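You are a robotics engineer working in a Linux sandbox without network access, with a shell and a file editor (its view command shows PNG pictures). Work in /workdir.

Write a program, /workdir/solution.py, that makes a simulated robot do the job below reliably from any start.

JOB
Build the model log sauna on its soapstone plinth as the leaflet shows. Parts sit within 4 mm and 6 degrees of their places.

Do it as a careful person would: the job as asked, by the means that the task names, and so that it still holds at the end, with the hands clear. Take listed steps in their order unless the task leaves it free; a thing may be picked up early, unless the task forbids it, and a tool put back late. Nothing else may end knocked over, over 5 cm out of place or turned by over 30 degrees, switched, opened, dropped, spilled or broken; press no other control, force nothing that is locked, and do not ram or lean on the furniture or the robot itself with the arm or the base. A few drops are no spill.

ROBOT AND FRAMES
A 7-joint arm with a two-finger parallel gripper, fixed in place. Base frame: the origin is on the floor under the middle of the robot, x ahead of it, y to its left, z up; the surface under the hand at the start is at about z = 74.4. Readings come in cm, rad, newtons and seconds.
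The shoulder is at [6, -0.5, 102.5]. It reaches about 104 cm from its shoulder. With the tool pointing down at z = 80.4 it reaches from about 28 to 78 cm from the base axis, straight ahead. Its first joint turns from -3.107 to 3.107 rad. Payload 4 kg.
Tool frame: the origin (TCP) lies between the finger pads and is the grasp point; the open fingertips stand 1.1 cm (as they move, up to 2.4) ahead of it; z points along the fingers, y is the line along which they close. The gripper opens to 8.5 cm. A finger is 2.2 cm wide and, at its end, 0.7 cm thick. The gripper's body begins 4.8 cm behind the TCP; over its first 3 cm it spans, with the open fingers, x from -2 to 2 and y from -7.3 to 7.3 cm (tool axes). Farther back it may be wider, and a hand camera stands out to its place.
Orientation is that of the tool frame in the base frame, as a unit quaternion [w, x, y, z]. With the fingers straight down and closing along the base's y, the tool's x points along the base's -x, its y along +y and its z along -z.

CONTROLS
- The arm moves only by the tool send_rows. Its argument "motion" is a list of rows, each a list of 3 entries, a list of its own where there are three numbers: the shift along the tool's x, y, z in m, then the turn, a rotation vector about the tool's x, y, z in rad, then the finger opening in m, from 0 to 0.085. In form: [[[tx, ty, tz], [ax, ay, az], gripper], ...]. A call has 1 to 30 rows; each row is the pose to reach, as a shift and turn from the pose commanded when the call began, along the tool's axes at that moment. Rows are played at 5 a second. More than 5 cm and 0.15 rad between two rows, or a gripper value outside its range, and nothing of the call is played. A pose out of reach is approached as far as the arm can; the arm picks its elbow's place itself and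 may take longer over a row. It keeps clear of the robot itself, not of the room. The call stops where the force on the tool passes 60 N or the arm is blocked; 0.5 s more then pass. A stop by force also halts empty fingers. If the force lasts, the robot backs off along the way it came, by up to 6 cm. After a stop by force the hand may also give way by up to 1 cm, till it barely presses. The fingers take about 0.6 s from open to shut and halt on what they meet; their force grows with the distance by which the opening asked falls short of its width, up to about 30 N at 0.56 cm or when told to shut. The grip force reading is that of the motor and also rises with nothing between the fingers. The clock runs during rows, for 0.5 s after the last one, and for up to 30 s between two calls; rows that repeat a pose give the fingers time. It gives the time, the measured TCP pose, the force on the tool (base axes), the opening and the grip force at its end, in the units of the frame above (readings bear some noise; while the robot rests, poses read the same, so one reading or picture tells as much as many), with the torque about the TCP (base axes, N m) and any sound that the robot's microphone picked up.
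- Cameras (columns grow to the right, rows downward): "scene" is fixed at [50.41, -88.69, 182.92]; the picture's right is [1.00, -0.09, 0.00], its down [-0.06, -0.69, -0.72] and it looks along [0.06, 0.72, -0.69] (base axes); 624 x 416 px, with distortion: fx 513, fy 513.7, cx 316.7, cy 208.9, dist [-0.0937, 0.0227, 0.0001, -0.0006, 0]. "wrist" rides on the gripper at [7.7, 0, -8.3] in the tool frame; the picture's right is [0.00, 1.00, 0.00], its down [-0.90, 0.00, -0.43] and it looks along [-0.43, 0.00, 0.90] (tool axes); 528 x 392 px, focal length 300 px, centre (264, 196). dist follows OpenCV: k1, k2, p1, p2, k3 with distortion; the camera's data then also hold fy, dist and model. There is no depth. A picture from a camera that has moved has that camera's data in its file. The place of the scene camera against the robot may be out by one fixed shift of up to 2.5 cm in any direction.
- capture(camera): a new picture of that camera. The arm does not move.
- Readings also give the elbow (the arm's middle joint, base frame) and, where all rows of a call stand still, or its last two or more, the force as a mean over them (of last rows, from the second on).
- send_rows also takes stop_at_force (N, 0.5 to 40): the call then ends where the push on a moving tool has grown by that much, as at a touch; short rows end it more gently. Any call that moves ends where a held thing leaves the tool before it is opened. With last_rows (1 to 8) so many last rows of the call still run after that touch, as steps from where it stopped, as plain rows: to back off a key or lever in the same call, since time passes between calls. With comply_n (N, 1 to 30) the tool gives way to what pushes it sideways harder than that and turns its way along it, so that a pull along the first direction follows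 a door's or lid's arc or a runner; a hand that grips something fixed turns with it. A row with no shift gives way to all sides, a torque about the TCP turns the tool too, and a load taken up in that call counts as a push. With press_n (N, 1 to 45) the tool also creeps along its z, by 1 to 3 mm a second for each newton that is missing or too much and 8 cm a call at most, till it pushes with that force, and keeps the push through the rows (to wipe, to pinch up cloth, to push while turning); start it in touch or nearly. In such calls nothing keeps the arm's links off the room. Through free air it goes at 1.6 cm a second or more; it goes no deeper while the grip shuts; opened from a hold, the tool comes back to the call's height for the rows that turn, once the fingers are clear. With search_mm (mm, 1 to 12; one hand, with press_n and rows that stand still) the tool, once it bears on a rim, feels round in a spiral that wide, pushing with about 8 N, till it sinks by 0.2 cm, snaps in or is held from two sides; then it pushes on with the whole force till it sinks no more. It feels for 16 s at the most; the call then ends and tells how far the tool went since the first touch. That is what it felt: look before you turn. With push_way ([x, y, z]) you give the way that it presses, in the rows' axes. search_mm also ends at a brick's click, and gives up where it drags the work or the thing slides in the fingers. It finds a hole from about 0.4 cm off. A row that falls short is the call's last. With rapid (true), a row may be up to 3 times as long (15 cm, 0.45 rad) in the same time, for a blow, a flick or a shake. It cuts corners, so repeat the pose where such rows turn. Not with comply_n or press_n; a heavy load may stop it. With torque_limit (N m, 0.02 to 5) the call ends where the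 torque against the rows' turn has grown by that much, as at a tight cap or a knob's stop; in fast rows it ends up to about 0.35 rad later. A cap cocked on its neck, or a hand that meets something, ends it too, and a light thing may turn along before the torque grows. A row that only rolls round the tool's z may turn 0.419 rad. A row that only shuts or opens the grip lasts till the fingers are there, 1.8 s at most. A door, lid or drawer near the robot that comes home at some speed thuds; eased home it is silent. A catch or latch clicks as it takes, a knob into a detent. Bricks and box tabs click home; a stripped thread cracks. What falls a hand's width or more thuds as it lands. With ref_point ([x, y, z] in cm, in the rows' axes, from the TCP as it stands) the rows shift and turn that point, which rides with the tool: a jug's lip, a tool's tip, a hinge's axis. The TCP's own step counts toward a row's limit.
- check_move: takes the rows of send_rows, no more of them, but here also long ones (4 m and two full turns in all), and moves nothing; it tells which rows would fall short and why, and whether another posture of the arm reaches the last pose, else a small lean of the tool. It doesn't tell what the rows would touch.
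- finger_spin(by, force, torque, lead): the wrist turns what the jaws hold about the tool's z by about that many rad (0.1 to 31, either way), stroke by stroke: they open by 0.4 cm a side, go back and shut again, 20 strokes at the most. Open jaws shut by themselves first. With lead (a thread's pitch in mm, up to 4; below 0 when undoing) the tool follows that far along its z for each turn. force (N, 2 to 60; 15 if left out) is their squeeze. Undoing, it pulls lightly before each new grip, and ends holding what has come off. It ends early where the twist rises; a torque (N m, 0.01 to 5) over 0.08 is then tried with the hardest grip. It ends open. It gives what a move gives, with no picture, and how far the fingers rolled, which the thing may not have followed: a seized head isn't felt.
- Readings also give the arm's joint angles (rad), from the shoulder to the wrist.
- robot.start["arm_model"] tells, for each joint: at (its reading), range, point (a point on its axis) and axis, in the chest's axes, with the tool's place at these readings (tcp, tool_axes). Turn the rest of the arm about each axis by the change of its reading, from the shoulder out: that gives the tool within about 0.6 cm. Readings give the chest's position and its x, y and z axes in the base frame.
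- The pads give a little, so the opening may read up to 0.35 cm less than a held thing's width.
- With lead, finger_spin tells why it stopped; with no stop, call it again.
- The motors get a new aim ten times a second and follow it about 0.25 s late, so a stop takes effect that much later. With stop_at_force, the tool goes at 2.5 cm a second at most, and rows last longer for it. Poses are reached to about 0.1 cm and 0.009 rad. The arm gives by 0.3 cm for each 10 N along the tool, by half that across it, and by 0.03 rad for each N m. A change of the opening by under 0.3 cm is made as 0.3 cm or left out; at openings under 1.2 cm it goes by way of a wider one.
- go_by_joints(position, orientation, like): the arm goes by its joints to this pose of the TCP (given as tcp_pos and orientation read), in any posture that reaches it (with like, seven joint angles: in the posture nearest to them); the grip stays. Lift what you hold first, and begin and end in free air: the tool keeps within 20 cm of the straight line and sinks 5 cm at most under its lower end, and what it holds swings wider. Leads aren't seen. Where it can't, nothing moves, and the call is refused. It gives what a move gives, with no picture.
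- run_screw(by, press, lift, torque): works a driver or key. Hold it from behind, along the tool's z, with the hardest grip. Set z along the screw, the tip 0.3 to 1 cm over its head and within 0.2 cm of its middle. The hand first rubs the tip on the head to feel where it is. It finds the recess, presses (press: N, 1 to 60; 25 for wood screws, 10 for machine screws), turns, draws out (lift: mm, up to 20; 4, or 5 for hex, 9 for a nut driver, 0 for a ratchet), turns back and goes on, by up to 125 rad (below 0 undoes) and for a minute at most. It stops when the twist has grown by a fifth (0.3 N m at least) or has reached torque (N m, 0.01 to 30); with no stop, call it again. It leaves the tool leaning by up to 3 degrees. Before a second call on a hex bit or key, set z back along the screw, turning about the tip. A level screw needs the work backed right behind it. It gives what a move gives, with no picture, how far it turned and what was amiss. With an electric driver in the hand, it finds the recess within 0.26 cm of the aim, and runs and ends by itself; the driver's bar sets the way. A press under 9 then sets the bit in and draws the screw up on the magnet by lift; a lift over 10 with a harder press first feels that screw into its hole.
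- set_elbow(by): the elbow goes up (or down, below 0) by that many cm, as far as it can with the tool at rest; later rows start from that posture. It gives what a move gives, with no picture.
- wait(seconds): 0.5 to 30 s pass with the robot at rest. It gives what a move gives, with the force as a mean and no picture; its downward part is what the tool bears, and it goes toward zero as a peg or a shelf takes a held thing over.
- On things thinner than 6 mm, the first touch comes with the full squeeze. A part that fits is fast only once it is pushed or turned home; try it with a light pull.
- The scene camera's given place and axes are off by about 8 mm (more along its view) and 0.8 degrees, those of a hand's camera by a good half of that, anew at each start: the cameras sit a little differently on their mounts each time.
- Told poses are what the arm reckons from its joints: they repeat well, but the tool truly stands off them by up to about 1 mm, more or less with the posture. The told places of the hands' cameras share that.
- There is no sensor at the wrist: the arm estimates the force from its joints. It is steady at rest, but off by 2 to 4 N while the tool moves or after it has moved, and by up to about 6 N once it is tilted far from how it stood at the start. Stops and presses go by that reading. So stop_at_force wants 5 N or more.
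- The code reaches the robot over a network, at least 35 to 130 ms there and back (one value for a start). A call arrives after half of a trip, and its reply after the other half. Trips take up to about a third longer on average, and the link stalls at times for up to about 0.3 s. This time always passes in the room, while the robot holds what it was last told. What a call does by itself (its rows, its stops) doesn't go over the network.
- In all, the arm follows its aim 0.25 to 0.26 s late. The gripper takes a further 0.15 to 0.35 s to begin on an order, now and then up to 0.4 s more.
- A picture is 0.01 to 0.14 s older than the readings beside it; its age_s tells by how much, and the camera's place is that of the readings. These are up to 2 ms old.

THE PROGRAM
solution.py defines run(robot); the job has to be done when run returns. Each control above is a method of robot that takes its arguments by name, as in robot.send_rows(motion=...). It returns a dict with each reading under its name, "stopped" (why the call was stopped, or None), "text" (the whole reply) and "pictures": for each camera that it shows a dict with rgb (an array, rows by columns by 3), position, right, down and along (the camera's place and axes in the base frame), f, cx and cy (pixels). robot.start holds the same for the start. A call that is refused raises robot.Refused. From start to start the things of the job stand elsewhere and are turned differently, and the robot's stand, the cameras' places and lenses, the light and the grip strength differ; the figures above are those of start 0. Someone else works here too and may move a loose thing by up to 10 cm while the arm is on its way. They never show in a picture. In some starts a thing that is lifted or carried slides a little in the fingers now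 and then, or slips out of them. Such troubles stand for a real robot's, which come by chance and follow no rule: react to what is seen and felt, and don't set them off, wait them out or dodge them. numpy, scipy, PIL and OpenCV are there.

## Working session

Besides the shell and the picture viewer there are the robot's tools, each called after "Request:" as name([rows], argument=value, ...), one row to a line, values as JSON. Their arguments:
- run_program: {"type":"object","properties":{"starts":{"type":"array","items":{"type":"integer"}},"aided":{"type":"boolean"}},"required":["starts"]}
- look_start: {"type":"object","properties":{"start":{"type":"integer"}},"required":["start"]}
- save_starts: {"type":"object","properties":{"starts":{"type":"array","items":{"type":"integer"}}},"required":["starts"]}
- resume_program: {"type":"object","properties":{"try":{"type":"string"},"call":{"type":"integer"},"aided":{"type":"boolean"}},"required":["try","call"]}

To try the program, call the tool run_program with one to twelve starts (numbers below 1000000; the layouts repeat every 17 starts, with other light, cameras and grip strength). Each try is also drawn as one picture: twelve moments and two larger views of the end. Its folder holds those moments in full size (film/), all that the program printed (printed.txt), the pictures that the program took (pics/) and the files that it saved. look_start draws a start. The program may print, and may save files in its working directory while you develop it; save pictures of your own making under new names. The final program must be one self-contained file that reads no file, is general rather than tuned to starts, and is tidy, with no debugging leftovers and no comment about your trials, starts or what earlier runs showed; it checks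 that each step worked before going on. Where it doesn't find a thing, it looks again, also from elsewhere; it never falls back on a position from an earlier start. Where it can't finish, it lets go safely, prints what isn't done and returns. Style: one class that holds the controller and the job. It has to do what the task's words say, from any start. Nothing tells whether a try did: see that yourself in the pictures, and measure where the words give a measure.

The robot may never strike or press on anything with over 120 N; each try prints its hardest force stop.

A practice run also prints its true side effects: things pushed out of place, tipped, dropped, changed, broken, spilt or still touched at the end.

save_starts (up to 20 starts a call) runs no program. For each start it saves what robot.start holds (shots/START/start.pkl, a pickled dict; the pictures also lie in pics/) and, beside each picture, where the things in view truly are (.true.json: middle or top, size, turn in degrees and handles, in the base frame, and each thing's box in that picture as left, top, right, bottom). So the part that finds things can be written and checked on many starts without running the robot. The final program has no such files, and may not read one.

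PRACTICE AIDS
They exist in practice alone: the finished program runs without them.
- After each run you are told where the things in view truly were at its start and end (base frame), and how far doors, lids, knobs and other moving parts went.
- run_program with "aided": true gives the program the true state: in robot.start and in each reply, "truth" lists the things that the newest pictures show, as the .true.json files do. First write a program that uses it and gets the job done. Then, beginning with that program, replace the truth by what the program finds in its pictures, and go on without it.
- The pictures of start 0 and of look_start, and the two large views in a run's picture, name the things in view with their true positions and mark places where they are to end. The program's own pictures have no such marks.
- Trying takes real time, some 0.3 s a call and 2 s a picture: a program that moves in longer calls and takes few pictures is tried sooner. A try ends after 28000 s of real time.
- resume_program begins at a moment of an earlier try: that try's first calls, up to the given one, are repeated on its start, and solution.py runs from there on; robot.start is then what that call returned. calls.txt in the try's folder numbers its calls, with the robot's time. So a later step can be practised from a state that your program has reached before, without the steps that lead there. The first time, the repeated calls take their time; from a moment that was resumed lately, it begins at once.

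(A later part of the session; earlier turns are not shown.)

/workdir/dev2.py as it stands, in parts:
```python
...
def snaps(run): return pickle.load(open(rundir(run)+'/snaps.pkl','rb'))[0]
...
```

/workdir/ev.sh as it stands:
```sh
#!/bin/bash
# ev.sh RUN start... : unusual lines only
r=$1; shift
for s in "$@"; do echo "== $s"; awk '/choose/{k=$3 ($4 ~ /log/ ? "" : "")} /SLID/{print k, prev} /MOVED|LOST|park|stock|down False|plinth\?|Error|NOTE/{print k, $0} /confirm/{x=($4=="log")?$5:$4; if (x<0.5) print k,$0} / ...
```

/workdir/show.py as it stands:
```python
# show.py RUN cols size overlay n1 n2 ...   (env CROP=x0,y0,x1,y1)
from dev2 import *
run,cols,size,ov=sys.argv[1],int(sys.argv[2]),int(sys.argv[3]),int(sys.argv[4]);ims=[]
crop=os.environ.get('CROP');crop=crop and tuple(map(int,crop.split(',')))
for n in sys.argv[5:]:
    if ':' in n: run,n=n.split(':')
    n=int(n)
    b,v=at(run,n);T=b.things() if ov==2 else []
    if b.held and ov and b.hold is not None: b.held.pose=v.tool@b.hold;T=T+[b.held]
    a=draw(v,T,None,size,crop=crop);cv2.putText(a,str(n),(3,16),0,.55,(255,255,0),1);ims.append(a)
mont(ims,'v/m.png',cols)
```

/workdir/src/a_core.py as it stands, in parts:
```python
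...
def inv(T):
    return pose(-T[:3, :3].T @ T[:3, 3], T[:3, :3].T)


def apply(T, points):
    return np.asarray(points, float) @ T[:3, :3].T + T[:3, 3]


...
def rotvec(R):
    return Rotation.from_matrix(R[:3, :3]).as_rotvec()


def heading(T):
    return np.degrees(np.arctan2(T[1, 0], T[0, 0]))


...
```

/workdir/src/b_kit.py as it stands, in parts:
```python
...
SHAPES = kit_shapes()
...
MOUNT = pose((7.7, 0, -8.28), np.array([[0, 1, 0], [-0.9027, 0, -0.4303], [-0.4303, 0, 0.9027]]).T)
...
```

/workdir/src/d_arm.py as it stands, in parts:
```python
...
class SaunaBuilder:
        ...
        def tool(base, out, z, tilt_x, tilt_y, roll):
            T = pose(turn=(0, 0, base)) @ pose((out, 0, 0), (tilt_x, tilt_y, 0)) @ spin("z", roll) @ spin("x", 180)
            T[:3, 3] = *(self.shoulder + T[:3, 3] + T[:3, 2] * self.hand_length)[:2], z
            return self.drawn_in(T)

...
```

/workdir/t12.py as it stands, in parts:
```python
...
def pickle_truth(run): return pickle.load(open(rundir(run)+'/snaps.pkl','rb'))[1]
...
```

Request:
run_program(starts=[103,104,109,110,112,113,114,116], aided=true)

```text
start 103: the program ran to its end; ended at 889 s after 484 calls; force stops 0; side effects: none; picture: runs/012_start103/film.png
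truly, at the start (base frame, cm): soapstone plinth middle [52.6, 31.8, 74.7], turned -136.0 degrees; short log middle [9.5, 55.8, 74.6], turned -44.0 degrees; short log middle [35.6, 36.6, 74.6], turned 37.0 degrees; short log middle [14.2, 59.2, 74.6], turned -46.0 degrees; short log middle [23.5, 41.0, 74.6], turned -27.0 degrees; short log middle [19.7, 60.4, 74.6], turned -49.0 degrees; short log middle [30.3, 45.5, 74.6], turned -51.0 degrees; long log middle [26.2, 60.6, 74.6], turned -56.0 degrees; long log middle [35.2, 59.0, 74.6], turned -47.0 degrees; long log middle [42.1, 62.0, 74.6], turned -52.0 degrees; long log middle [52.1, 81.7, 74.6], turned -15.0 degrees; stub log middle [39.5, 20.1, 74.6], turned 56.0 degrees; stub log middle [45.6, 47.4, 74.6], turned 106.0 degrees; stub log middle [53.6, 54.0, 74.6], turned -140.0 degrees; stub log middle [55.5, 50.4, 74.6], turned 44.0 degrees; log gable middle [59.1, 12.7, 76.3], turned -47.0 degrees
truly, at the end (base frame, cm): soapstone plinth middle [52.6, 31.8, 74.7], turned -136.0 degrees; short log middle [57.6, 36.5, 78.6], turned -45.0 degrees; short log middle [47.9, 26.9, 76.0], turned -45.0 degrees; short log middle [47.9, 26.8, 78.6], turned -45.0 degrees; short log middle [57.6, 36.5, 76.0], turned -45.0 degrees; short log middle [47.9, 26.9, 81.2], turned 135.0 degrees; short log middle [57.6, 36.4, 81.2], turned 135.0 degrees; long log middle [55.9, 28.5, 79.9], turned -136.0 degrees; long log middle [55.9, 28.5, 82.5], turned 45.0 degrees; long log middle [56.0, 28.4, 77.3], turned 45.0 degrees; long log middle [51.6, 86.6, 74.6], turned 46.0 degrees; stub log middle [45.4, 30.7, 77.3], turned -135.0 degrees; stub log middle [53.8, 39.0, 77.3], turned 45.0 degrees; stub log middle [45.4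, 30.7, 79.9], turned -135.0 degrees; stub log middle [53.8, 39.0, 79.9], turned 45.0 degrees; log gable middle [59.1, 12.7, 76.3], turned -47.0 degrees
Not done: the long log of step 8 and all that follows it.
built 15 calls 484 real 781 cpu 68 lost 0

start 104: the program ran to its end; ended at 820 s after 432 calls; force stops 0; side effects: none; picture: runs/012_start104/film.png
truly, at the start (base frame, cm): soapstone plinth middle [49.2, 28.4, 74.6], turned -55.0 degrees; short log middle [12.9, 49.9, 74.6], turned -44.0 degrees; short log middle [26.0, 36.2, 74.6], turned -43.0 degrees; short log middle [21.4, 46.7, 74.6], turned -42.0 degrees; short log middle [26.3, 30.5, 74.6], turned 135.0 degrees; short log middle [20.9, 56.0, 74.6], turned -43.0 degrees; short log middle [33.5, 42.8, 74.6], turned -35.0 degrees; long log middle [29.1, 53.9, 74.6], turned -45.0 degrees; long log middle [30.2, 58.6, 74.6], turned -43.0 degrees; long log middle [32.3, 62.4, 74.6], turned -44.0 degrees; long log middle [36.1, 75.8, 74.6], turned -75.0 degrees; stub log middle [43.0, 47.5, 74.6], turned 62.0 degrees; stub log middle [53.4, 54.3, 74.6], turned -95.0 degrees; stub log middle [46.7, 62.9, 74.6], turned 42.0 degrees; stub log middle [54.9, 44.6, 74.6], turned -167.0 degrees; log gable middle [47.9, 9.2, 76.2], turned -49.0 degrees
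truly, at the end (base frame, cm): soapstone plinth middle [49.2, 28.4, 74.6], turned -55.0 degrees; short log middle [53.3, 23.1, 76.0], turned 35.0 degrees; short log middle [53.3, 23.0, 81.1], turned 35.0 degrees; short log middle [53.4, 23.0, 78.6], turned 35.0 degrees; long log middle [53.1, 31.2, 77.3], turned 125.0 degrees; long log middle [53.1, 31.2, 82.4], turned 125.0 degrees; long log middle [53.1, 31.2, 79.8], turned -55.0 degrees; long log middle [45.7, 26.0, 82.4], turned -55.0 degrees; stub log middle [49.1, 21.2, 79.8], turned -55.0 degrees; stub log middle [49.1, 21.2, 77.3], turned -55.0 degrees; log gable middle [53.3, 23.0, 85.4], turned 35.0 degrees; dark model roof middle [49.4, 28.5, 87.4], turned -55.0 degrees; model chimney middle [49.4, 28.5, 92.6], turned -55.0 degrees
built 20 calls 432 real 736 cpu 65 lost 0

start 109: the program ran to its end; ended at 741 s after 411 calls; force stops 0; side effects: none; picture: runs/012_start109/film.png
truly, at the start (base frame, cm): soapstone plinth middle [48.3, 36.8, 75.8], turned -41.0 degrees; short log middle [11.1, 46.2, 75.7], turned 136.0 degrees; short log middle [16.5, 47.5, 75.7], turned -41.0 degrees; short log middle [14.0, 54.4, 75.7], turned -42.0 degrees; short log middle [26.6, 43.0, 75.7], turned -42.0 degrees; short log middle [17.6, 56.6, 75.7], turned -44.0 degrees; short log middle [30.9, 47.2, 75.7], turned -40.0 degrees; long log middle [22.5, 60.1, 75.7], turned -42.0 degrees; long log middle [30.1, 58.6, 75.7], turned -43.0 degrees; long log middle [27.1, 67.7, 75.7], turned -45.0 degrees; long log middle [34.7, 67.9, 75.7], turned -49.0 degrees; stub log middle [38.4, 20.7, 75.7], turned 131.0 degrees; stub log middle [45.4, 54.4, 75.7], turned 45.0 degrees; stub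 log middle [63.7, 42.6, 75.7], turned -87.0 degrees; stub log middle [47.9, 73.9, 75.7], turned -89.0 degrees; log gable middle [43.9, 24.0, 77.4], turned 148.0 degrees
truly, at the end (base frame, cm): soapstone plinth middle [48.3, 36.8, 75.8], turned -41.0 degrees; short log middle [43.3, 41.5, 79.7], turned -131.0 degrees; short log middle [43.4, 41.5, 82.3], turned 49.0 degrees; short log middle [53.5, 32.5, 77.2], turned -131.0 degrees; short log middle [43.3, 41.5, 77.2], turned 49.0 degrees; long log middle [51.4, 40.3, 83.6], turned 139.0 degrees; long log middle [45.5, 33.6, 83.6], turned 139.0 degrees; long log middle [51.4, 40.4, 78.5], turned -41.0 degrees; long log middle [51.4, 40.4, 81.0], turned -41.0 degrees; stub log middle [41.0, 37.5, 81.0], turned 139.0 degrees; stub log middle [41.0, 37.5, 78.5], turned 138.0 degrees; log gable middle [43.3, 41.4, 86.6], turned 49.0 degrees; dark model roof middle [48.5, 36.9, 88.5], turned 139.0 degrees; model chimney middle [48.5, 36.9, 93.8], turned 49.0 degrees
built 20 calls 411 real 678 cpu 46 lost 0

start 110: the program ran to its end; ended at 1137 s after 625 calls; force stops 0; side effects: none; picture: runs/012_start110/film.png
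truly, at the start (base frame, cm): soapstone plinth middle [55.6, 14.5, 75.3], turned -53.0 degrees; short log middle [19.4, 38.2, 75.2], turned -53.0 degrees; short log middle [36.1, 18.6, 75.2], turned 122.0 degrees; short log middle [19.5, 45.6, 75.2], turned 135.0 degrees; short log middle [38.2, 26.2, 75.2], turned 130.0 degrees; short log middle [28.0, 42.9, 75.2], turned -49.0 degrees; short log middle [63.5, 39.8, 75.2], turned -46.0 degrees; long log middle [35.4, 40.2, 75.2], turned -54.0 degrees; long log middle [31.3, 55.7, 75.2], turned -59.0 degrees; long log middle [41.7, 50.7, 75.2], turned -53.0 degrees; long log middle [46.8, 53.0, 75.2], turned -47.0 degrees; stub log middle [71.1, 25.9, 75.2], turned -30.0 degrees; stub log middle [66.9, 20.7, 75.2], turned 163.0 degrees; stub log middle [56.2, 38.4, 75.2], turned -17.0 degrees; stub log middle [52.2, 58.5, 75.2], turned 83.0 degrees; log gable middle [62.0, -7.7, 76.9], turned 151.0 degrees
truly, at the end (base frame, cm): soapstone plinth middle [55.6, 14.5, 75.3], turned -53.0 degrees; short log middle [51.6, 20.1, 76.7], turned 37.0 degrees; short log middle [51.7, 20.1, 81.8], turned -143.0 degrees; short log middle [51.7, 20.1, 79.2], turned 37.0 degrees; long log middle [59.3, 17.4, 83.1], turned 127.0 degrees; long log middle [59.4, 17.4, 80.5], turned -53.0 degrees; long log middle [52.2, 12.0, 83.1], turned -53.0 degrees; long log middle [59.3, 17.4, 77.9], turned 127.0 degrees; stub log middle [48.6, 16.7, 77.9], turned 127.0 degrees; stub log middle [48.6, 16.7, 80.5], turned 126.0 degrees; log gable middle [51.6, 20.2, 86.1], turned 37.0 degrees; dark model roof middle [55.7, 14.8, 88.0], turned -53.0 degrees; model chimney middle [55.7, 14.8, 93.2], turned 37.0 degrees
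built 20 calls 625 real 1047 cpu 95 lost 0

start 112: the program ran to its end; ended at 788 s after 424 calls; force stops 0; side effects: none; picture: runs/012_start112/film.png
truly, at the start (base frame, cm): soapstone plinth middle [53.9, 25.9, 75.5], turned -43.0 degrees; short log middle [9.1, 47.3, 75.5], turned 123.0 degrees; short log middle [33.7, 22.1, 75.5], turned 135.0 degrees; short log middle [15.5, 49.9, 75.5], turned -51.0 degrees; short log middle [28.7, 35.5, 75.5], turned -37.0 degrees; short log middle [21.7, 50.1, 75.5], turned -45.0 degrees; short log middle [69.0, 33.6, 75.5], turned 131.0 degrees; long log middle [28.7, 49.6, 75.5], turned -39.0 degrees; long log middle [34.2, 52.9, 75.5], turned -48.0 degrees; long log middle [36.1, 57.3, 75.5], turned -43.0 degrees; long log middle [42.4, 60.8, 75.5], turned 141.0 degrees; stub log middle [39.3, 34.8, 75.5], turned 135.0 degrees; stub log middle [44.3, 39.3, 75.5], turned -36.0 degrees; stub log middle [49.6, 48.8, 75.5], turned 48.0 degrees; stub log middle [65.3, 30.7, 75.5], turned 126.0 degrees; log gable middle [74.2, -4.6, 77.1], turned -139.0 degrees
truly, at the end (base frame, cm): soapstone plinth middle [53.9, 25.9, 75.5], turned -43.0 degrees; short log middle [59.0, 21.4, 76.9], turned 47.0 degrees; short log middle [59.0, 21.4, 82.1], turned 47.0 degrees; short log middle [49.1, 30.8, 76.9], turned 46.0 degrees; short log middle [59.0, 21.4, 79.5], turned 47.0 degrees; long log middle [57.1, 29.3, 80.8], turned 136.0 degrees; long log middle [57.1, 29.4, 83.3], turned -43.0 degrees; long log middle [51.0, 22.8, 83.3], turned -44.0 degrees; long log middle [57.1, 29.4, 78.2], turned -43.0 degrees; stub log middle [55.2, 18.7, 78.2], turned -43.0 degrees; stub log middle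 [55.3, 18.7, 80.8], turned -43.0 degrees; log gable middle [59.0, 21.4, 86.3], turned 46.0 degrees; dark model roof middle [54.1, 26.1, 88.3], turned 136.0 degrees; model chimney middle [54.2, 26.0, 93.5], turned -44.0 degrees
built 20 calls 424 real 705 cpu 47 lost 0

start 113: the program ran to its end; ended at 956 s after 479 calls; force stops 0; side effects: none; picture: runs/012_start113/film.png
truly, at the start (base frame, cm): soapstone plinth middle [35.0, 41.2, 74.9], turned 33.0 degrees; short log middle [-13.2, 55.2, 74.8], turned -51.0 degrees; short log middle [4.2, 42.7, 74.8], turned -40.0 degrees; short log middle [-4.5, 56.2, 74.8], turned -34.0 degrees; short log middle [8.4, 44.8, 74.8], turned -42.0 degrees; short log middle [-1.4, 60.1, 74.8], turned -47.0 degrees; short log middle [11.8, 47.0, 74.8], turned -40.0 degrees; long log middle [4.1, 62.2, 74.8], turned -46.0 degrees; long log middle [5.4, 68.5, 74.8], turned -39.0 degrees; long log middle [8.4, 72.7, 74.8], turned -42.0 degrees; long log middle [25.6, 77.1, 74.8], turned 67.0 degrees; stub log middle [25.2, 56.4, 74.8], turned -52.0 degrees; stub log middle [28.8, 62.7, 74.8], turned 175.0 degrees; stub log middle [20.0, 30.5, 74.8], turned -176.0 degrees; stub log middle [14.1, 79.0, 74.8], turned 10.0 degrees; log gable middle [31.2, 20.2, 76.5], turned -65.0 degrees
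truly, at the end (base frame, cm): soapstone plinth middle [35.0, 41.2, 74.9], turned 33.0 degrees; short log middle [29.1, 37.7, 76.2], turned 123.0 degrees; short log middle [40.6, 45.1, 78.8], turned 123.0 degrees; short log middle [40.6, 45.1, 76.2], turned -57.0 degrees; short log middle [40.5, 45.2, 81.4], turned 123.0 degrees; short log middle [29.2, 37.7, 78.8], turned 123.0 degrees; short log middle [29.1, 37.7, 81.4], turned 123.0 degrees; stub log middle [42.2, 40.8, 77.5], turned 33.0 degrees; stub log middle [32.3, 34.5, 80.1], turned -147.0 degrees; stub log middle [32.3, 34.5, 77.5], turned -147.0 degrees; stub log middle [42.3, 40.9, 80.1], turned 33.0 degrees; red model door middle [37.3, 37.7, 78.2], turned 33.0 degrees; dark model roof middle [34.9, 41.4, 87.6], turned 33.0 degrees; model chimney middle [34.9, 41.4, 92.8], turned 123.0 degrees; log sauna leaflet middle [53.9, 62.7, 86.8], turned -44.0 degrees
built 20 calls 479 real 856 cpu 117 lost 0

start 114: the program ran to its end; ended at 967 s after 517 calls; force stops 0; side effects: none; picture: runs/012_start114/film.png
truly, at the start (base frame, cm): soapstone plinth middle [46.4, 36.2, 75.1], turned -39.0 degrees; short log middle [5.6, 51.4, 75.0], turned -40.0 degrees; short log middle [22.2, 37.8, 75.0], turned -36.0 degrees; short log middle [10.9, 53.0, 75.0], turned -39.0 degrees; short log middle [37.1, 54.1, 75.0], turned -125.0 degrees; short log middle [10.5, 60.0, 75.0], turned -55.0 degrees; short log middle [41.7, 19.3, 75.0], turned -41.0 degrees; long log middle [20.0, 58.5, 75.0], turned -39.0 degrees; long log middle [23.9, 60.3, 75.0], turned -39.0 degrees; long log middle [25.8, 63.3, 75.0], turned -41.0 degrees; long log middle [35.5, 79.8, 75.0], turned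 52.0 degrees; stub log middle [29.1, 42.4, 75.0], turned -65.0 degrees; stub log middle [33.6, 29.8, 75.0], turned 16.0 degrees; stub log middle [49.9, 50.8, 75.0], turned 168.0 degrees; stub log middle [62.8, 42.4, 75.0], turned -150.0 degrees; log gable middle [75.8, 3.6, 76.7], turned 142.0 degrees
truly, at the end (base frame, cm): soapstone plinth middle [46.4, 36.3, 75.1], turned -39.0 degrees; short log middle [51.8, 32.1, 79.0], turned -129.0 degrees; short log middle [51.8, 32.1, 76.5], turned -129.0 degrees; short log middle [51.8, 32.2, 81.6], turned 51.0 degrees; short log middle [41.3, 40.8, 76.5], turned -129.0 degrees; short log middle [41.3, 40.7, 79.0], turned 51.0 degrees; long log middle [49.4, 39.9, 80.3], turned -39.0 degrees; long log middle [43.7, 32.9, 82.9], turned -39.0 degrees; long log middle [49.4, 39.9, 82.9], turned 141.0 degrees; long log middle [49.4, 39.9, 77.7], turned -39.0 degrees; stub log middle [48.3, 29.2, 77.7], turned -39.0 degrees; stub log middle [39.1, 36.7, 77.7], turned 141.0 degrees; stub log middle [48.2, 29.2, 80.3], turned -39.0 degrees; log gable middle [51.9, 32.2, 85.9], turned 51.0 degrees; red model door middle [43.7, 32.9, 78.4], turned -39.0 degrees; dark model roof middle [46.7, 36.4, 87.8], turned -39.0 degrees
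built 20 calls 517 real 926 cpu 123 lost 0

start 116: the program ran to its end; ended at 726 s after 411 calls; force stops 0; side effects: none; picture: runs/012_start116/film.png
truly, at the start (base frame, cm): soapstone plinth middle [54.0, 29.7, 74.3], turned -48.0 degrees; short log middle [13.7, 52.0, 74.3], turned 140.0 degrees; short log middle [25.3, 38.8, 74.3], turned -35.0 degrees; short log middle [20.5, 52.2, 74.3], turned 136.0 degrees; short log middle [32.9, 38.6, 74.3], turned -45.0 degrees; short log middle [23.5, 54.9, 74.3], turned -44.0 degrees; short log middle [37.1, 28.3, 74.3], turned -45.0 degrees; long log middle [23.7, 61.5, 74.3], turned 128.0 degrees; long log middle [31.8, 60.6, 74.3], turned -46.0 degrees; long log middle [38.4, 60.5, 74.3], turned -40.0 degrees; long log middle [40.8, 65.8, 74.3], turned -46.0 degrees; stub log middle [64.2, 37.9, 74.3], turned 166.0 degrees; stub log middle [39.8, 41.4, 74.3], turned 29.0 degrees; stub log middle [50.6, 51.4, 74.3], turned 68.0 degrees; stub log middle [41.7, 77.3, 74.3], turned 27.0 degrees; log gable middle [64.6, 11.9, 75.9], turned -40.0 degrees
truly, at the end (base frame, cm): soapstone plinth middle [54.0, 29.7, 74.3], turned -48.0 degrees; short log middle [58.8, 24.9, 78.3], turned -138.0 degrees; short log middle [49.7, 35.0, 75.7], turned 42.0 degrees; short log middle [49.7, 35.0, 80.9], turned -138.0 degrees; short log middle [58.7, 24.9, 75.7], turned 42.0 degrees; short log middle [49.6, 35.0, 78.3], turned 42.0 degrees; long log middle [57.6, 32.9, 77.0], turned 132.0 degrees; long log middle [57.6, 32.9, 82.1], turned -48.0 degrees; long log middle [57.6, 32.9, 79.6], turned -48.0 degrees; long log middle [50.9, 26.9, 82.1], turned -48.0 degrees; stub log middle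 [46.9, 31.4, 77.0], turned 132.0 degrees; stub log middle [46.9, 31.3, 79.6], turned 131.0 degrees; log gable middle [49.7, 35.0, 85.1], turned 42.0 degrees; red model door middle [50.8, 27.0, 77.6], turned -48.0 degrees; dark model roof middle [54.3, 29.9, 87.1], turned 132.0 degrees; model chimney middle [54.3, 29.9, 92.3], turned -49.0 degrees
built 20 calls 411 real 673 cpu 49 lost 0
```

```bash
cd /workdir; N=30 W=150 ./ev.sh 012 104 109 110 112 113 114 116; tail -42 runs/012_start103/trace.txt | cut -c1-200
```

```text
== 104
 43 stock 20 miss {} extra {} []
short 191 MOVED
short 223 stock 15 miss {} extra {} [('long log', ([34.83, 75.58, 74.06]), ([0., 1., 0.]))]
short 227 stock 17 miss {} extra {} []
== 109
 40 stock 19 miss {} extra {} []
short 87 hold 0.72 [0. 0.3] 0.0
stub 141 hold 0.49 [0.07 0.24] -8.0
stub 208 hold 0.75 [-0.01 0.06] 3.0
stub 223 park [25.92 41.46 74.43] [0. 0. 1.]
short 276 hold 0.57 [-0. 0.3] 0.0
chimney 401 hold 0.80 [ 0.08 -0.12] -0.0
== 110
 45 stock 21 miss {} extra {} []
short 110 MOVED
short 144 stock 16 miss {} extra {} []
stub 177 down False [ 0.03 -0.08 0.63] 0.43 [-0.7, -0.2, -0.1]
stub 178 hold 0.54 [-0.02 -0.04] 2.5
stub 178 seat 0.86 [-0.08 -0. 0.73] [0. 0. 0.]
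stub 180 down False [ 0.02 -0.02 0.66] 0.07 [0.2, 0.4, 0.4]
stub 181 hold 0.49 [-0.01 0. ] 1.5
stub 181 seat 0.76 [ 0.15 -0. 0.68] [0.15 0. 0. ]
stub 183 down False [-0.01 0.04 0.7 ] 0.26 [-0.7, 0.3, 0.1]
stub 184 seat 0.72 [0.32 0.01 0.68] [0.3 0.05 0. ]
stub 186 down False [0.02 0. 0.67] 0.04 [-1.2, 0.7, 1.1]
stub 187 seat 0.70 [0.06 0.03 0.68] [0.05 0.05 0. ]
stub 189 down False [ 0.04 -0.06 0.64] 0.23 [-0.9, 0.8, 0.0]
stub 190 hold 0.45 [-0.03 -0.06] 1.5
stub 190 seat 0.81 [-0.11 -0.05 0.73] [-0.05 -0.05 0. ]
stub 192 down False [-0.01 0.06 0.72] 0.17 [-0.9, -0.7, 1.1]
stub 193 seat 0.76 [ 0.35 -0.07 0.72] [ 0.25 -0.05 0. ]
stub 196 down False [-0. -0.06 0.64] 0.08 [0.0, 0.7, 0.4]
stub 197 hold 0.44 [-0.02 -0.02] 2.1
stub 197 seat 0.82 [-0.11 0.09 0.71] [-0.05 0.05 0. ]
stub 200 down False [ 0.02 -0.04 0.64] 0.13 [-1.0, 1.0, -0.1]
stub 201 hold 0.36 [-0.03 0. ] 5.0
stub 201 seat 1.05 [-0.03 -0.01 0.79] [ 0.05 -0.05 0. ]
stub 204 down False [0.04 0.02 0.62] 0.12 [-0.4, 1.1, 0.7]
stub 205 hold 0.44 [0.05 0.14] 4.6
stub 205 seat 0.82 [ 0.18 -0. 0.57] [0.2 0.05 0. ]
stub 208 down False [ 0.03 -0.08 0.59] 0.12 [-0.4, 0.8, 0.8]
stub 209 hold 0.64 [0.07 0.19] 15.0
stub 209 seat 1.66 [0.22 0.08 0.83] [0.35 0.05 0. ]
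== 112
 41 stock 19 miss {} extra {} []
stove 51 park [59.97 1.67 74.22] [0. 0. 1.]
== 113
 45 stock 21 miss {'leaflet': 1} extra {'roof': 1, 'lump': 1} [('roof', ([58.96, 51.77, 79.99]), ([ 0. , 0.74, -0.68])), ('lump', ([54.37, 63.22, 73.5
 50 stock 23 miss {'leaflet': 1} extra {'roof': 1, 'lump': 1} [('roof', ([58.96, 51.77, 79.99]), ([ 0. , 0.74, -0.68])), ('lump', ([54.37, 63.22, 73.5
 55 stock 25 miss {'leaflet': 1} extra {'roof': 1, 'lump': 1} [('roof', ([58.96, 51.77, 79.99]), ([ 0. , 0.74, -0.68])), ('lump', ([54.37, 63.22, 73.5
short 120 MOVED
short 155 stock 16 miss {'leaflet': 1} extra {'roof': 2, 'lump': 1} [('roof', ([58.94, 51.79, 79.99]), ([ 0. , 0.74, -0.68])), ('roof', ([42.86, 67.28
short 168 stock 22 miss {'leaflet': 1} extra {'lump': 1} [('lump', ([55.26, 64.15, 73.58]), ([0., 0., 1.]))]
short 168 stock 22 miss {'leaflet': 1} extra {'lump': 1} [('lump', ([55.26, 64.15, 73.58]), ([0., 0., 1.]))]
stub 294 park [20.78 60.21 73.58] [0. 0. 1.]
== 114
 40 stock 19 miss {} extra {} []
short 89 down False [ 0. -0. 0.06] 0.15 [-2.8, 2.4, 2.1]
stub 116 MOVED
stub 146 stock 14 miss {} extra {} []
short 226 down False [0.05 0.09 0.02] 0.22 [-1.0, 1.6, 2.4]
roof 388 park [67.15 24.86 73.71] [0. 0. 1.]
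chimney 431 down False [ 0.02 -0.03 0.96] 0.26 [0.3, 1.2, 0.8]
chimney 432 hold 0.80 [ 0.06 -0.08] -0.4
chimney 432 seat 1.06 [-0.06 0.05 1.05] [0. 0. 0.]
chimney 435 down False [-0.01 0.04 1.03] 0.21 [1.2, 2.0, 1.2]
chimney 436 seat 1.05 [ 0.13 -0.05 1.04] [0.15 0. 0. ]
chimney 440 down False [0.08 0.02 1.02] 0.28 [-0.7, -0.2, 2.4]
chimney 441 seat 1.04 [-0.16 -0.07 1.04] [-0.1 -0.1 0. ]
chimney 443 down False [-0.02 -0.05 1.02] 0.21 [-0.1, -1.0, 1.8]
chimney 444 seat 1.04 [0.12 0.12 1.03] [0.05 0.15 0. ]
chimney 446 down False [-0.03 0.01 1.03] 0.32 [-0.7, 2.3, 1.8]
chimney 447 seat 1.04 [ 0.06 -0.2 1.03] [ 0.05 -0.15 0. ]
chimney 451 down False [-0.05 0.01 1.04] 0.18 [-1.7, 0.9, 2.8]
chimney 452 seat 1.01 [-0.16 0.03 1. ] [-0.2 0.1 0. ]
chimney 455 down False [-0.06 0.07 1.02] 0.38 [-0.6, -0.6, 1.0]
chimney 456 seat 1.04 [-0.11 0.12 1.02] [-0.1 0.2 0. ]
chimney 459 down False [ 0. -0.02 1.02] 0.19 [-0.6, 0.1, 1.8]
chimney 460 seat 1.03 [ 0.32 -0.01 1.03] [0.3 0. 0. ]
chimney 462 down False [-0.01 -0.04 1.03] 0.37 [-0.6, -0.3, 1.3]
chimney 463 seat 1.05 [-0.25 -0.03 1.04] [-0.3 -0.05 0. ]
chimney 466 down False [0.01 0. 1.06] 0.36 [0.8, -0.8, 1.9]
chimney 467 seat 1.05 [-0.09 -0.27 1.05] [-0.1 -0.25 0. ]
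chimney 471 down False [-0.04 -0.04 1.04] 0.26 [-0.7, 0.0, 1.2]
chimney 472 seat 1.04 [ 0.32 -0.17 1.03] [ 0.25 -0.15 0. ]
chimney 474 down False [0.05 0.03 1.04] 0.26 [-1.3, 0.7, 2.5]
== 116
 40 stock 19 miss {} extra {} []
door 69 hold 0.80 [-0.03 0.06] -2.0
stub 227 park [35.26 45.37 73.05] [0. 0. 1.]
long 314 hold 0.94 [0. 0.36] 0.0
 401   hold 0.72 [-0. -0.] -0.0
 405   placed long log 0.84 0.06 0.2
 405 choose long log [51.62 86.57 73.24] cost 2.98 7.98 3.4 [ 0.25 -0.    4.49] [ 0.53  0.55 -0.64]
 407   confirm long log 0.83 0.03 0.0 [ 0.  0. 40.  0.  0.  0.]
 410   gap 1.8 26.4 [ 0.04 -0.08 -0.04] [ 1.29  1.51  0.6   0.39 -0.19  0.49 -0.55]
 411   gripped 0.62 0.87 0.00 [-0.04 -0.    0.07]
 413   park [51.62 86.57 73.24] [0. 0. 1.]
 414   play 0.89 0.3 time: 779.7 | tcp_pos: [48.99, 84.21, 79.87] | orientation: [-0.168, 0.833, 0.355, 0.39] | wrist_force: [1.8, 1.3, 0.6] | mean force: [1.22, 0.72, -1.25] | moment: [-0.24, 0.33, 0
 415   hold 0.66 [-0. -0.] 0.0
 416   play 0.64 0.3 time: 782.5 | tcp_pos: [49.21, 83.75, 76.0] | orientation: [-0.165, 0.834, 0.352, 0.391] | wrist_force: [0.5, 0.1, 2.7] | mean force: [0.11, -0.12, 2.82] | moment: [0.03, -0.14, 0
 419   down True [ 0.   -0.02 -0.01] 0.18 [1.0, 1.1, 0.9]
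 420   hold 0.65 [-0. -0.] -0.0
 424   placed long log 0.83 0.06 0.0
 424 choose long log [51.63 86.63 73.24] cost 3.13 8.13 3.4 [-1.92 -0.    5.87] [ 0.49  0.51 -0.71]
 427   confirm long log 0.75 0.03 0.1 [ 0.  0. 32.  0.  0.  0.]
 430   gap 1.8 24.8 [-0.    0.04  0.03] [ 1.19  1.47 -0.03  0.38  0.53  0.61  2.43]
 431   gripped 0.36 0.52 0.00 [-0.02  0.   -0.02]
 433   park [51.63 86.63 73.24] [0. 0. 1.]
 435   hold 0.83 [ 0. -0.] -0.0
 439   down True [ 0.03 -0.01  0.03] 0.29 [1.9, 0.3, 0.5]
 440   hold 0.88 [ 0. -0.] 0.0
 444   placed long log 0.69 0.04 0.3
 444 choose long log [51.6  86.65 73.24] cost 2.98 7.98 3.4 [0.25 0.   4.49] [ 0.53  0.55 -0.64]
 447   confirm long log 0.74 0.06 0.1 [ 0.  0. 39.  0.  0.  0.]
 450   gap 1.8 26.0 [ 0.04  0.01 -0.04] [ 1.28  1.51  0.56  0.39 -0.15  0.48 -0.56]
 451   gripped 0.57 0.73 0.00 [-0.07 -0.    0.02]
 453   park [51.6  86.65 73.24] [0. 0. 1.]
 454   play 1.02 0.3 time: 843.3 | tcp_pos: [49.13, 84.27, 80.01] | orientation: [-0.168, 0.832, 0.357, 0.39] | wrist_force: [1.9, 1.0, 0.7] | mean force: [1.17, 0.72, -1.16] | moment: [-0.19, 0.26, 0
 455   hold 0.67 [-0. -0.] -0.0
 456   play 0.62 0.3 time: 846.1 | tcp_pos: [49.19, 83.92, 75.98] | orientation: [-0.167, 0.832, 0.358, 0.39] | wrist_force: [1.6, 0.3, 3.9] | mean force: [1.5, 0.17, 3.97] | moment: [0.14, -0.08, 0.1
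 459   down True [0.01 0.03 0.01] 0.47 [0.5, 0.3, 3.6]
 460   hold 0.70 [-0. -0.] 0.0
 464   placed long log 0.82 0.06 0.3
 464 choose long log [51.65 86.69 73.24] cost 3.13 8.13 3.4 [-1.92 -0.    5.87] [ 0.49  0.51 -0.71]
 467   confirm long log 0.68 0.04 0.1 [ 0.  0. 32.  0.  0.  0.]
 470   gap 1.8 25.8 [ 0.03 -0.    0.08] [ 1.18  1.48 -0.04  0.36  0.52  0.61  2.45]
 471   gripped 0.39 0.54 0.00 [-0.08 -0.   -0.04]
 473   park [51.65 86.69 73.24] [0. 0. 1.]
 475   hold 0.82 [ 0. -0.] -0.0
 478   down True [-0.03 -0.03  0.02] 0.32 [1.2, 0.7, 0.6]
 479   hold 0.86 [ 0. -0.] -0.0
 483   placed long log 0.76 0.07 0.3
```

```bash
cd /workdir && awk '$1>=160 && $1<=330' runs/012_start110/trace.txt | grep -v ' play ' | sed 's/  */ /g' | cut -c1-150 | awk 'NR<=12 || NR>=52' | head -70
```

```text
 163 placed short log 0.88 0.09 0.1
 163 choose stub log [66.86 20.77 74.05] cost 1.04 2.80 3.4 [1.76 0. 2.55] [-0.25 0.08 -0.97]
 165 confirm stub log 0.74 0.04 0.2 [ 0. 0. 16. 0. 0. 0.]
 168 gap 1.8 21.9 [-0.01 -0.01 0.01] [ 0.23 1.26 -0.17 0.6 0.02 1.51 -0.6 ]
 169 gripped 0.33 0.67 0.00 [-0.07 0. -0.02]
 173 hold 0.72 [-0. 0.] 0.0
 173 house 0.78 0.03
 177 down False [ 0.03 -0.08 0.63] 0.43 [-0.7, -0.2, -0.1]
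 178 hold 0.54 [-0.02 -0.04] 2.5
 178 SLID
 178 house 0.75 0.09
 178 seat 0.86 [-0.08 -0. 0.73] [0. 0. 0.]
 209 SLID
 209 house 0.74 0.07
 209 seat 1.66 [0.22 0.08 0.83] [0.35 0.05 0. ]
 213 down False [-0.02 -0. 0.9 ] 0.55 [0.4, 0.2, 0.8]
 214 hold 0.72 [-0.19 -0.17] -1.2
 214 SLID
 214 house 0.52 0.18
 214 seat 1.16 [ 0.37 -0.02 1.1 ] [ 0.35 -0.05 0. ]
 217 down False [ 0.05 -0.03 0.73] 0.23 [-0.9, -0.4, 0.0]
 218 hold 0.50 [-0.29 -0.15] -1.1
 218 SLID
 218 house 0.60 0.13
 218 seat 1.06 [-0.03 -0.07 0.97] [ 0.1 -0.05 0. ]
 221 down False [-0.02 -0.05 0.52] 0.20 [-0.1, 0.1, 0.0]
 222 hold 0.84 [-0.39 -0.39] -2.4
 222 SLID
 222 house 0.61 0.16
 222 seat 1.17 [ 0.17 -0. 0.98] [ 0.2 -0.05 0. ]
 224 down False [-0.04 -0.04 0.96] 0.15 [0.8, -0.6, 0.4]
 225 hold 0.73 [-0.24 -0.26] -1.5
 225 SLID
 225 house 0.60 0.17
 225 seat 1.34 [-0.04 0.08 1.24] [-0.05 0.05 0. ]
 228 down False [ 0.11 -0.08 1.32] 0.35 [1.1, -2.0, 1.3]
 229 park [47.96 34. 77.65] [1. 0. 0.]
 231 hold 0.88 [-0.24 0.18] -0.2
 231 SLID
 235 down True [0. 0.04 0.03] 0.26 [-2.5, -0.1, 2.0]
 236 hold 0.90 [-0. 0.] 0.0
 240 placed stub log 0.21 0.19 0.1
 240 NOTE second look
 247 placed stub log 0.36 0.17 8.9
 278 stock 16 miss {} extra {} [('stub log', array([46.95, 34.85, 77.65]), array([1., 0., 0.]))]
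 282 stock 18 miss {} extra {} [('stub log', array([48.74, 33.12, 77.65]), array([-1., 0., 0.]))]
 287 stock 20 miss {} extra {} [('stub log', array([48.69, 33.14, 77.65]), array([-1., 0., 0.]))]
 287 choose stub log [56.11 38.35 74.05] cost 1.04 2.80 3.4 [1.76 0. 2.55] [-0.25 0.07 -0.97]
 290 confirm stub log 0.83 0.01 0.1 [ 0. 0. 16. 0. 0. 0.]
 293 gap 1.8 21.8 [-0.09 -0.06 -0.03] [ 0.43 1.2 -0.42 0.81 0.2 1.34 -0.98]
 294 gripped 0.58 0.79 0.00 [0.07 0. 0.05]
 298 hold 0.77 [-0. 0.] 0.0
 298 house 0.76 0.04
 300 down True [0.03 0.04 0.1 ] 0.13 [0.4, 0.4, 1.9]
 301 hold 0.67 [-0. -0.] 0.0
 301 house 0.76 0.09
 301 seat 0.07 [ 0.04 -0.06 0.06] [0. 0. 0.]
 305 placed stub log 0.88 0.03 0.0
 305 choose stub log [71. 25.96 74.05] cost 0.29 5.29 3.4 [-1.45 0. 2.83] [ 0. 0. -1.]
 307 confirm stub log 0.94 0.07 0.1 [ 0. 0. 15. 0. 0. 0.]
 310 gap 1.8 21.7 [ 0.01 0.03 -0.07] [ 0.18 1.33 -0.92 0.67 0.91 1.4 1.92]
 311 gripped 0.49 0.77 0.00 [-0.08 -0. 0.1 ]
 313 park [71.04 25.85 74.05] [0. 0. 1.]
 315 hold 0.82 [ 0. -0.] -0.0
 318 down True [-0.01 0.04 0.04] 0.23 [-0.5, -0.9, -0.1]
 319 hold 0.83 [ 0. -0.] -0.0
 323 placed stub log 0.83 0.07 0.0
 323 choose stub log [70.99 25.88 74.05] cost 0.79 2.92 3.4 [1.66 0. 2.62] [-0.14 0.11 -0.98]
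 326 confirm stub log 0.89 0.08 0.0 [ 0. 0. 16. 0. 0. 0.]
 329 gap 1.8 21.8 [-0.05 -0.01 -0.05] [ 0.24 1.39 -0.64 0.36 0.47 1.54 -1.11]
```

```bash
cd /workdir && awk '$1>=378' runs/012_start114/trace.txt | grep -v ' play ' | sed 's/  */ /g' | cut -c1-150 | awk 'NR<=30 || NR>=76' | head -70; cat t12.py
```

```text
 380 placed gable 0.96 0.04 0.2
 380 choose roof [87. 26.5 73.71] cost 4.25 4.29 4.6 [-3.21 -0. 8.94] [ 0.41 0.1 -0.91]
 382 confirm roof 0.88 0.02 0.1 [ 0. 0. 0. 0. 319. 15.]
 385 gap 2.96 34.6 [ 0.06 -0.09 -0.04] [ 0.38 1.26 0.26 0.44 -0.23 1.02 -0.03]
 386 gripped 0.67 0.87 0.00 [0.04 0. 0.07]
 388 park [67.15 24.86 73.71] [0. 0. 1.]
 390 hold 0.87 [ 0. -0.] -0.0
 393 down True [-0. 0.02 0.05] 0.16 [-1.6, 1.0, -0.2]
 394 hold 0.83 [ 0. -0.] 0.0
 400 placed roof 0.92 0.03 0.1
 400 choose roof [67.13 24.83 73.71] cost 0.00 0.14 4.6 [ 0. -0. 7.96] [ 0. 0. -1.]
 402 confirm roof 0.96 0.02 0.0 [ 0. 0. 0. 0. 376. 12.]
 405 gap 2.96 34.7 [-0.02 -0.04 -0.01] [ 0.45 1.04 0.16 0.89 -0.15 1.22 0.6 ]
 406 gripped 0.71 0.75 0.00 [-0.01 0. 0.05]
 409 hold 0.66 [ 0. -0.] -0.0
 413 down True [ 0.07 -0.02 -0.02] 0.48 [1.5, -0.9, -0.7]
 414 hold 0.64 [ 0. -0.] -0.0
 414 seat 0.13 [ 0.12 0.04 -0.05] [0. 0. 0.]
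 420 placed roof 0.84 0.16 0.1
 420 choose chimney [76.24 11.82 73.71] cost 0.00 0.02 4.3 [0. 0. 4.97] [ 0. 0. -1.]
 422 confirm chimney 0.89 0.02 0.2 [ 0. 0. 0. 2. 10. 0.]
 425 gap 2.69 34.5 [ 0.15 -0.18 -0.12] [ 0.24 1.28 0.37 0.45 -0.36 1.44 -0.69]
 426 gripped 0.71 0.91 0.00 [-0.21 0. 0.12]
 429 hold 0.74 [ 0. -0.] 0.0
 429 house 0.83 0.03
 431 down False [ 0.02 -0.03 0.96] 0.26 [0.3, 1.2, 0.8]
 432 hold 0.80 [ 0.06 -0.08] -0.4
 432 SLID
 432 house 0.72 0.03
 432 seat 1.06 [-0.06 0.05 1.05] [0. 0. 0.]
 478 hold 0.81 [ 0. -0.] -0.0
 478 house 0.59 0.06
 478 seat 1.05 [-0.3 -0.21 1.05] [-0.25 -0.2 0. ]
 481 down False [ 0. -0.01 1.05] 0.18 [-1.7, 0.7, 1.4]
 482 hold 0.78 [ 0. -0.01] -0.0
 482 house 0.67 0.06
 482 seat 1.06 [-0.36 0.12 1.06] [-0.35 0.1 0. ]
 486 down False [-0.03 -0.05 1.05] 0.47 [-1.0, -0.1, 2.4]
 487 park [56.24 19.81 73.71] [0. 0. 1.]
 489 hold 0.88 [ 0. -0.01] -0.0
 491 down True [0.01 0.04 0.09] 0.22 [0.3, -0.2, 1.4]
 492 hold 0.85 [ 0. -0.01] -0.0
 498 placed chimney 0.86 0.02 0.3
 498 choose chimney [56.23 19.84 73.71] cost 0.00 0.02 4.3 [ 0. -0. 4.97] [ 0. 0. -1.]
 500 confirm chimney 0.98 0.00 0.7 [ 0. 0. 0. 3. 10. 0.]
 503 gap 2.69 34.7 [-0.03 0.01 0.02] [ 0.63 0.85 0.44 1.51 -0.43 0.87 -0.72]
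 504 gripped 0.76 0.93 0.00 [-0.04 0. -0.01]
 507 hold 0.78 [ 0. -0.] -0.0
 507 house 0.79 0.03
 509 down True [-0.01 0.03 -0.05] 0.32 [0.4, 0.2, 4.3]
 510 hold 0.80 [ 0. -0.] -0.0
 510 house 0.57 0.04
 510 seat 0.06 [-0.03 0.01 -0.05] [0. 0. 0.]
 516 placed chimney 0.78 0.05 0.4
from dev2 import *
import re
def holds(run):
    "list of (kind, grip call, [later picture calls with held])"
    S=snaps(run);out=[]
    grips=[int(l.split()[0]) for l in open(rundir(run)+'/trace.txt') if ' gripped ' in l]
    ns=list(S)
    for g in grips:
        later=list(itertools.takewhile(lambda n:S[n]['held'],ns[ns.index(g)+1:]))
        if later: out.append((S[later[0]]['held'][0],g,later))
    return out
def true_in_tool(run,n,kind,hold):
    T=pickle_truth(run).get(n,[]);tool=snaps(run)[n]['told']@inv(MOUNT)
    c=apply(tool@hold,SHAPES[kind].middle)
    c=[(np.linalg.norm(np.array(t['centre'])-c),t) for t in T if kind.split()[0] in t['name'] and 'centre' in t]
    if not c or min(c,key=lambda x:x[0])[0]>2.5: return None
    t=min(c,key=lambda x:x[0])[1];return apply(inv(tool),t['centre']),t.get('tilt',0)
@functools.cache
def pickle_truth(run): return pickle.load(open(rundir(run)+'/snaps.pkl','rb'))[1]
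if __name__=='__main__':
  np.set_printoptions(precision=2)
  for s in sys.argv[2:]:
    run=sys.argv[1]+'_start'+s;k=0;L=[]
    for kind,g,later in holds(run):
        H=snaps(run)[later[0]]['hold'];a=true_in_tool(run,g,kind,H);b=true_in_tool(run,later[0],kind,H)
        if a and b:
            k+=1
            if np.abs(b[0]-a[0]).max()>0.15 or b[1]>1: L.append('  %s %d %s tilt %s | mid %s down %s'%(kind,later[0],b[0]-a[0],b[1],a[0][[0,2]].round(1),(-H[:3,2])[[0,2]].round(1)))
    print(s,k,'holds');print('\n'.join(L))
```

```bash
cd /workdir && CROP=150,100,380,330 python3 show.py 012_start114 4 330 1 426 429 432 447 504 507 510 482 && python3 - <<'E'
from t12 import *
np.set_printoptions(precision=2,suppress=True)
run='012_start114'
for n in (422,426,429,432,436,441,444,447,452,504,507,510):
    T=pickle_truth(run).get(n,[]);S=snaps(run)[n];tool=S['told']@inv(MOUNT)
    print(n,[(t['name'][-7:],t.get('centre'),t.get('turn',t.get('yaw')),t.get('tilt')) for t in T if 'chim' in t['name'] or 'roof' in t['name']], apply(tool@S['hold'],SHAPES['chimney'].middle), '%.1f'%heading(tool@S['hold']), S['built'][-1][1][:3,3])
print(T[0])
E
```

```text
422 [] [75.76 11.73 82.  ] -35.1 [46.63 36.34 83.92]
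426 [] [76.43 11.83 73.02] -35.1 [46.63 36.34 83.92]
429 [] [46.62 36.29 96.8 ] -129.2 [46.63 36.34 83.92]
432 [] [46.68 36.31 93.98] -129.3 [46.63 36.34 83.92]
436 [] [46.51 36.27 94.05] -129.3 [46.63 36.34 83.92]
441 [] [46.68 36.51 94.05] -129.2 [46.63 36.34 83.92]
444 [] [46.65 36.17 94.04] -129.3 [46.63 36.34 83.92]
447 [] [46.44 36.42 94.04] -129.2 [46.63 36.34 83.92]
452 [] [46.76 36.45 94.02] -129.3 [46.63 36.34 83.92]
504 [] [56.07 19.98 75.93] 140.9 [46.63 36.34 83.92]
507 [] [46.55 36.36 96.78] -39.6 [46.63 36.34 83.92]
510 [] [46.61 36.36 92.96] -39.6 [46.63 36.34 83.92]
{'name': 'soapstone plinth', 'centre': [46.4, 36.3, 75.1], 'size': [21.6, 16.5, 2.7], 'yaw': -39.0, 'tilt': 0, 'foot_top_z': [73.8, 76.4]}
```

View /workdir/v/m.png

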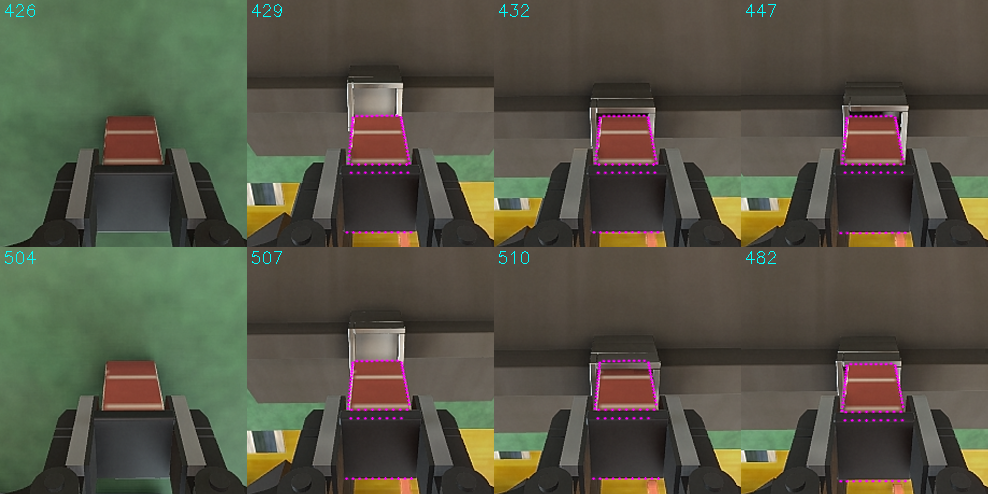

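```bash
cd /workdir && CROP=222,165,332,265 python3 show.py 012_start114 4 330 0 432 436 441 444 447 452 456 460 463 467 472 475 478 482 510 507; python3 - <<'E'
from t12 import *
np.set_printoptions(precision=2,suppress=True)
run='012_start114';ref=snaps(run)[510]['told']@inv(MOUNT)
for n in (432,436,441,444,447,452,456,460,463,467,472,475,478,482):
    S=snaps(run)[n];tool=S['told']@inv(MOUNT);D=inv(ref)@tool
    print(n,D[:3,3],np.degrees(rotvec(D)))
E
```

```text
432 [ 0.16  0.09 -1.15] [ 0.04  0.03 -0.3 ]
436 [-0.02  0.   -1.14] [ 0.45  0.23 -0.3 ]
441 [ 0.25 -0.03 -1.14] [ 0.22  0.68 -0.31]
444 [-0.02  0.18 -1.13] [ 0.48  0.24 -0.29]
447 [ 0.04 -0.14 -1.13] [ 0.48  0.23 -0.31]
452 [ 0.25  0.08 -1.1 ] [ 0.23  0.64 -0.28]
456 [ 0.22  0.16 -1.12] [-0.11  0.22 -0.29]
460 [-0.23  0.04 -1.13] [ 0.34  0.45 -0.34]
463 [ 0.35  0.02 -1.12] [0.36 0.41 0.17]
467 [ 0.18 -0.23 -1.13] [ 0.11  0.84 -0.34]
472 [-0.23 -0.12 -1.11] [ 0.11  0.83 -0.36]
475 [-0.11  0.21 -1.12] [ 0.11  0.81 -0.33]
478 [ 0.39 -0.17 -1.11] [0.1  0.83 0.16]
482 [ 0.45  0.16 -1.12] [ 0.1   0.77 -0.32]
```

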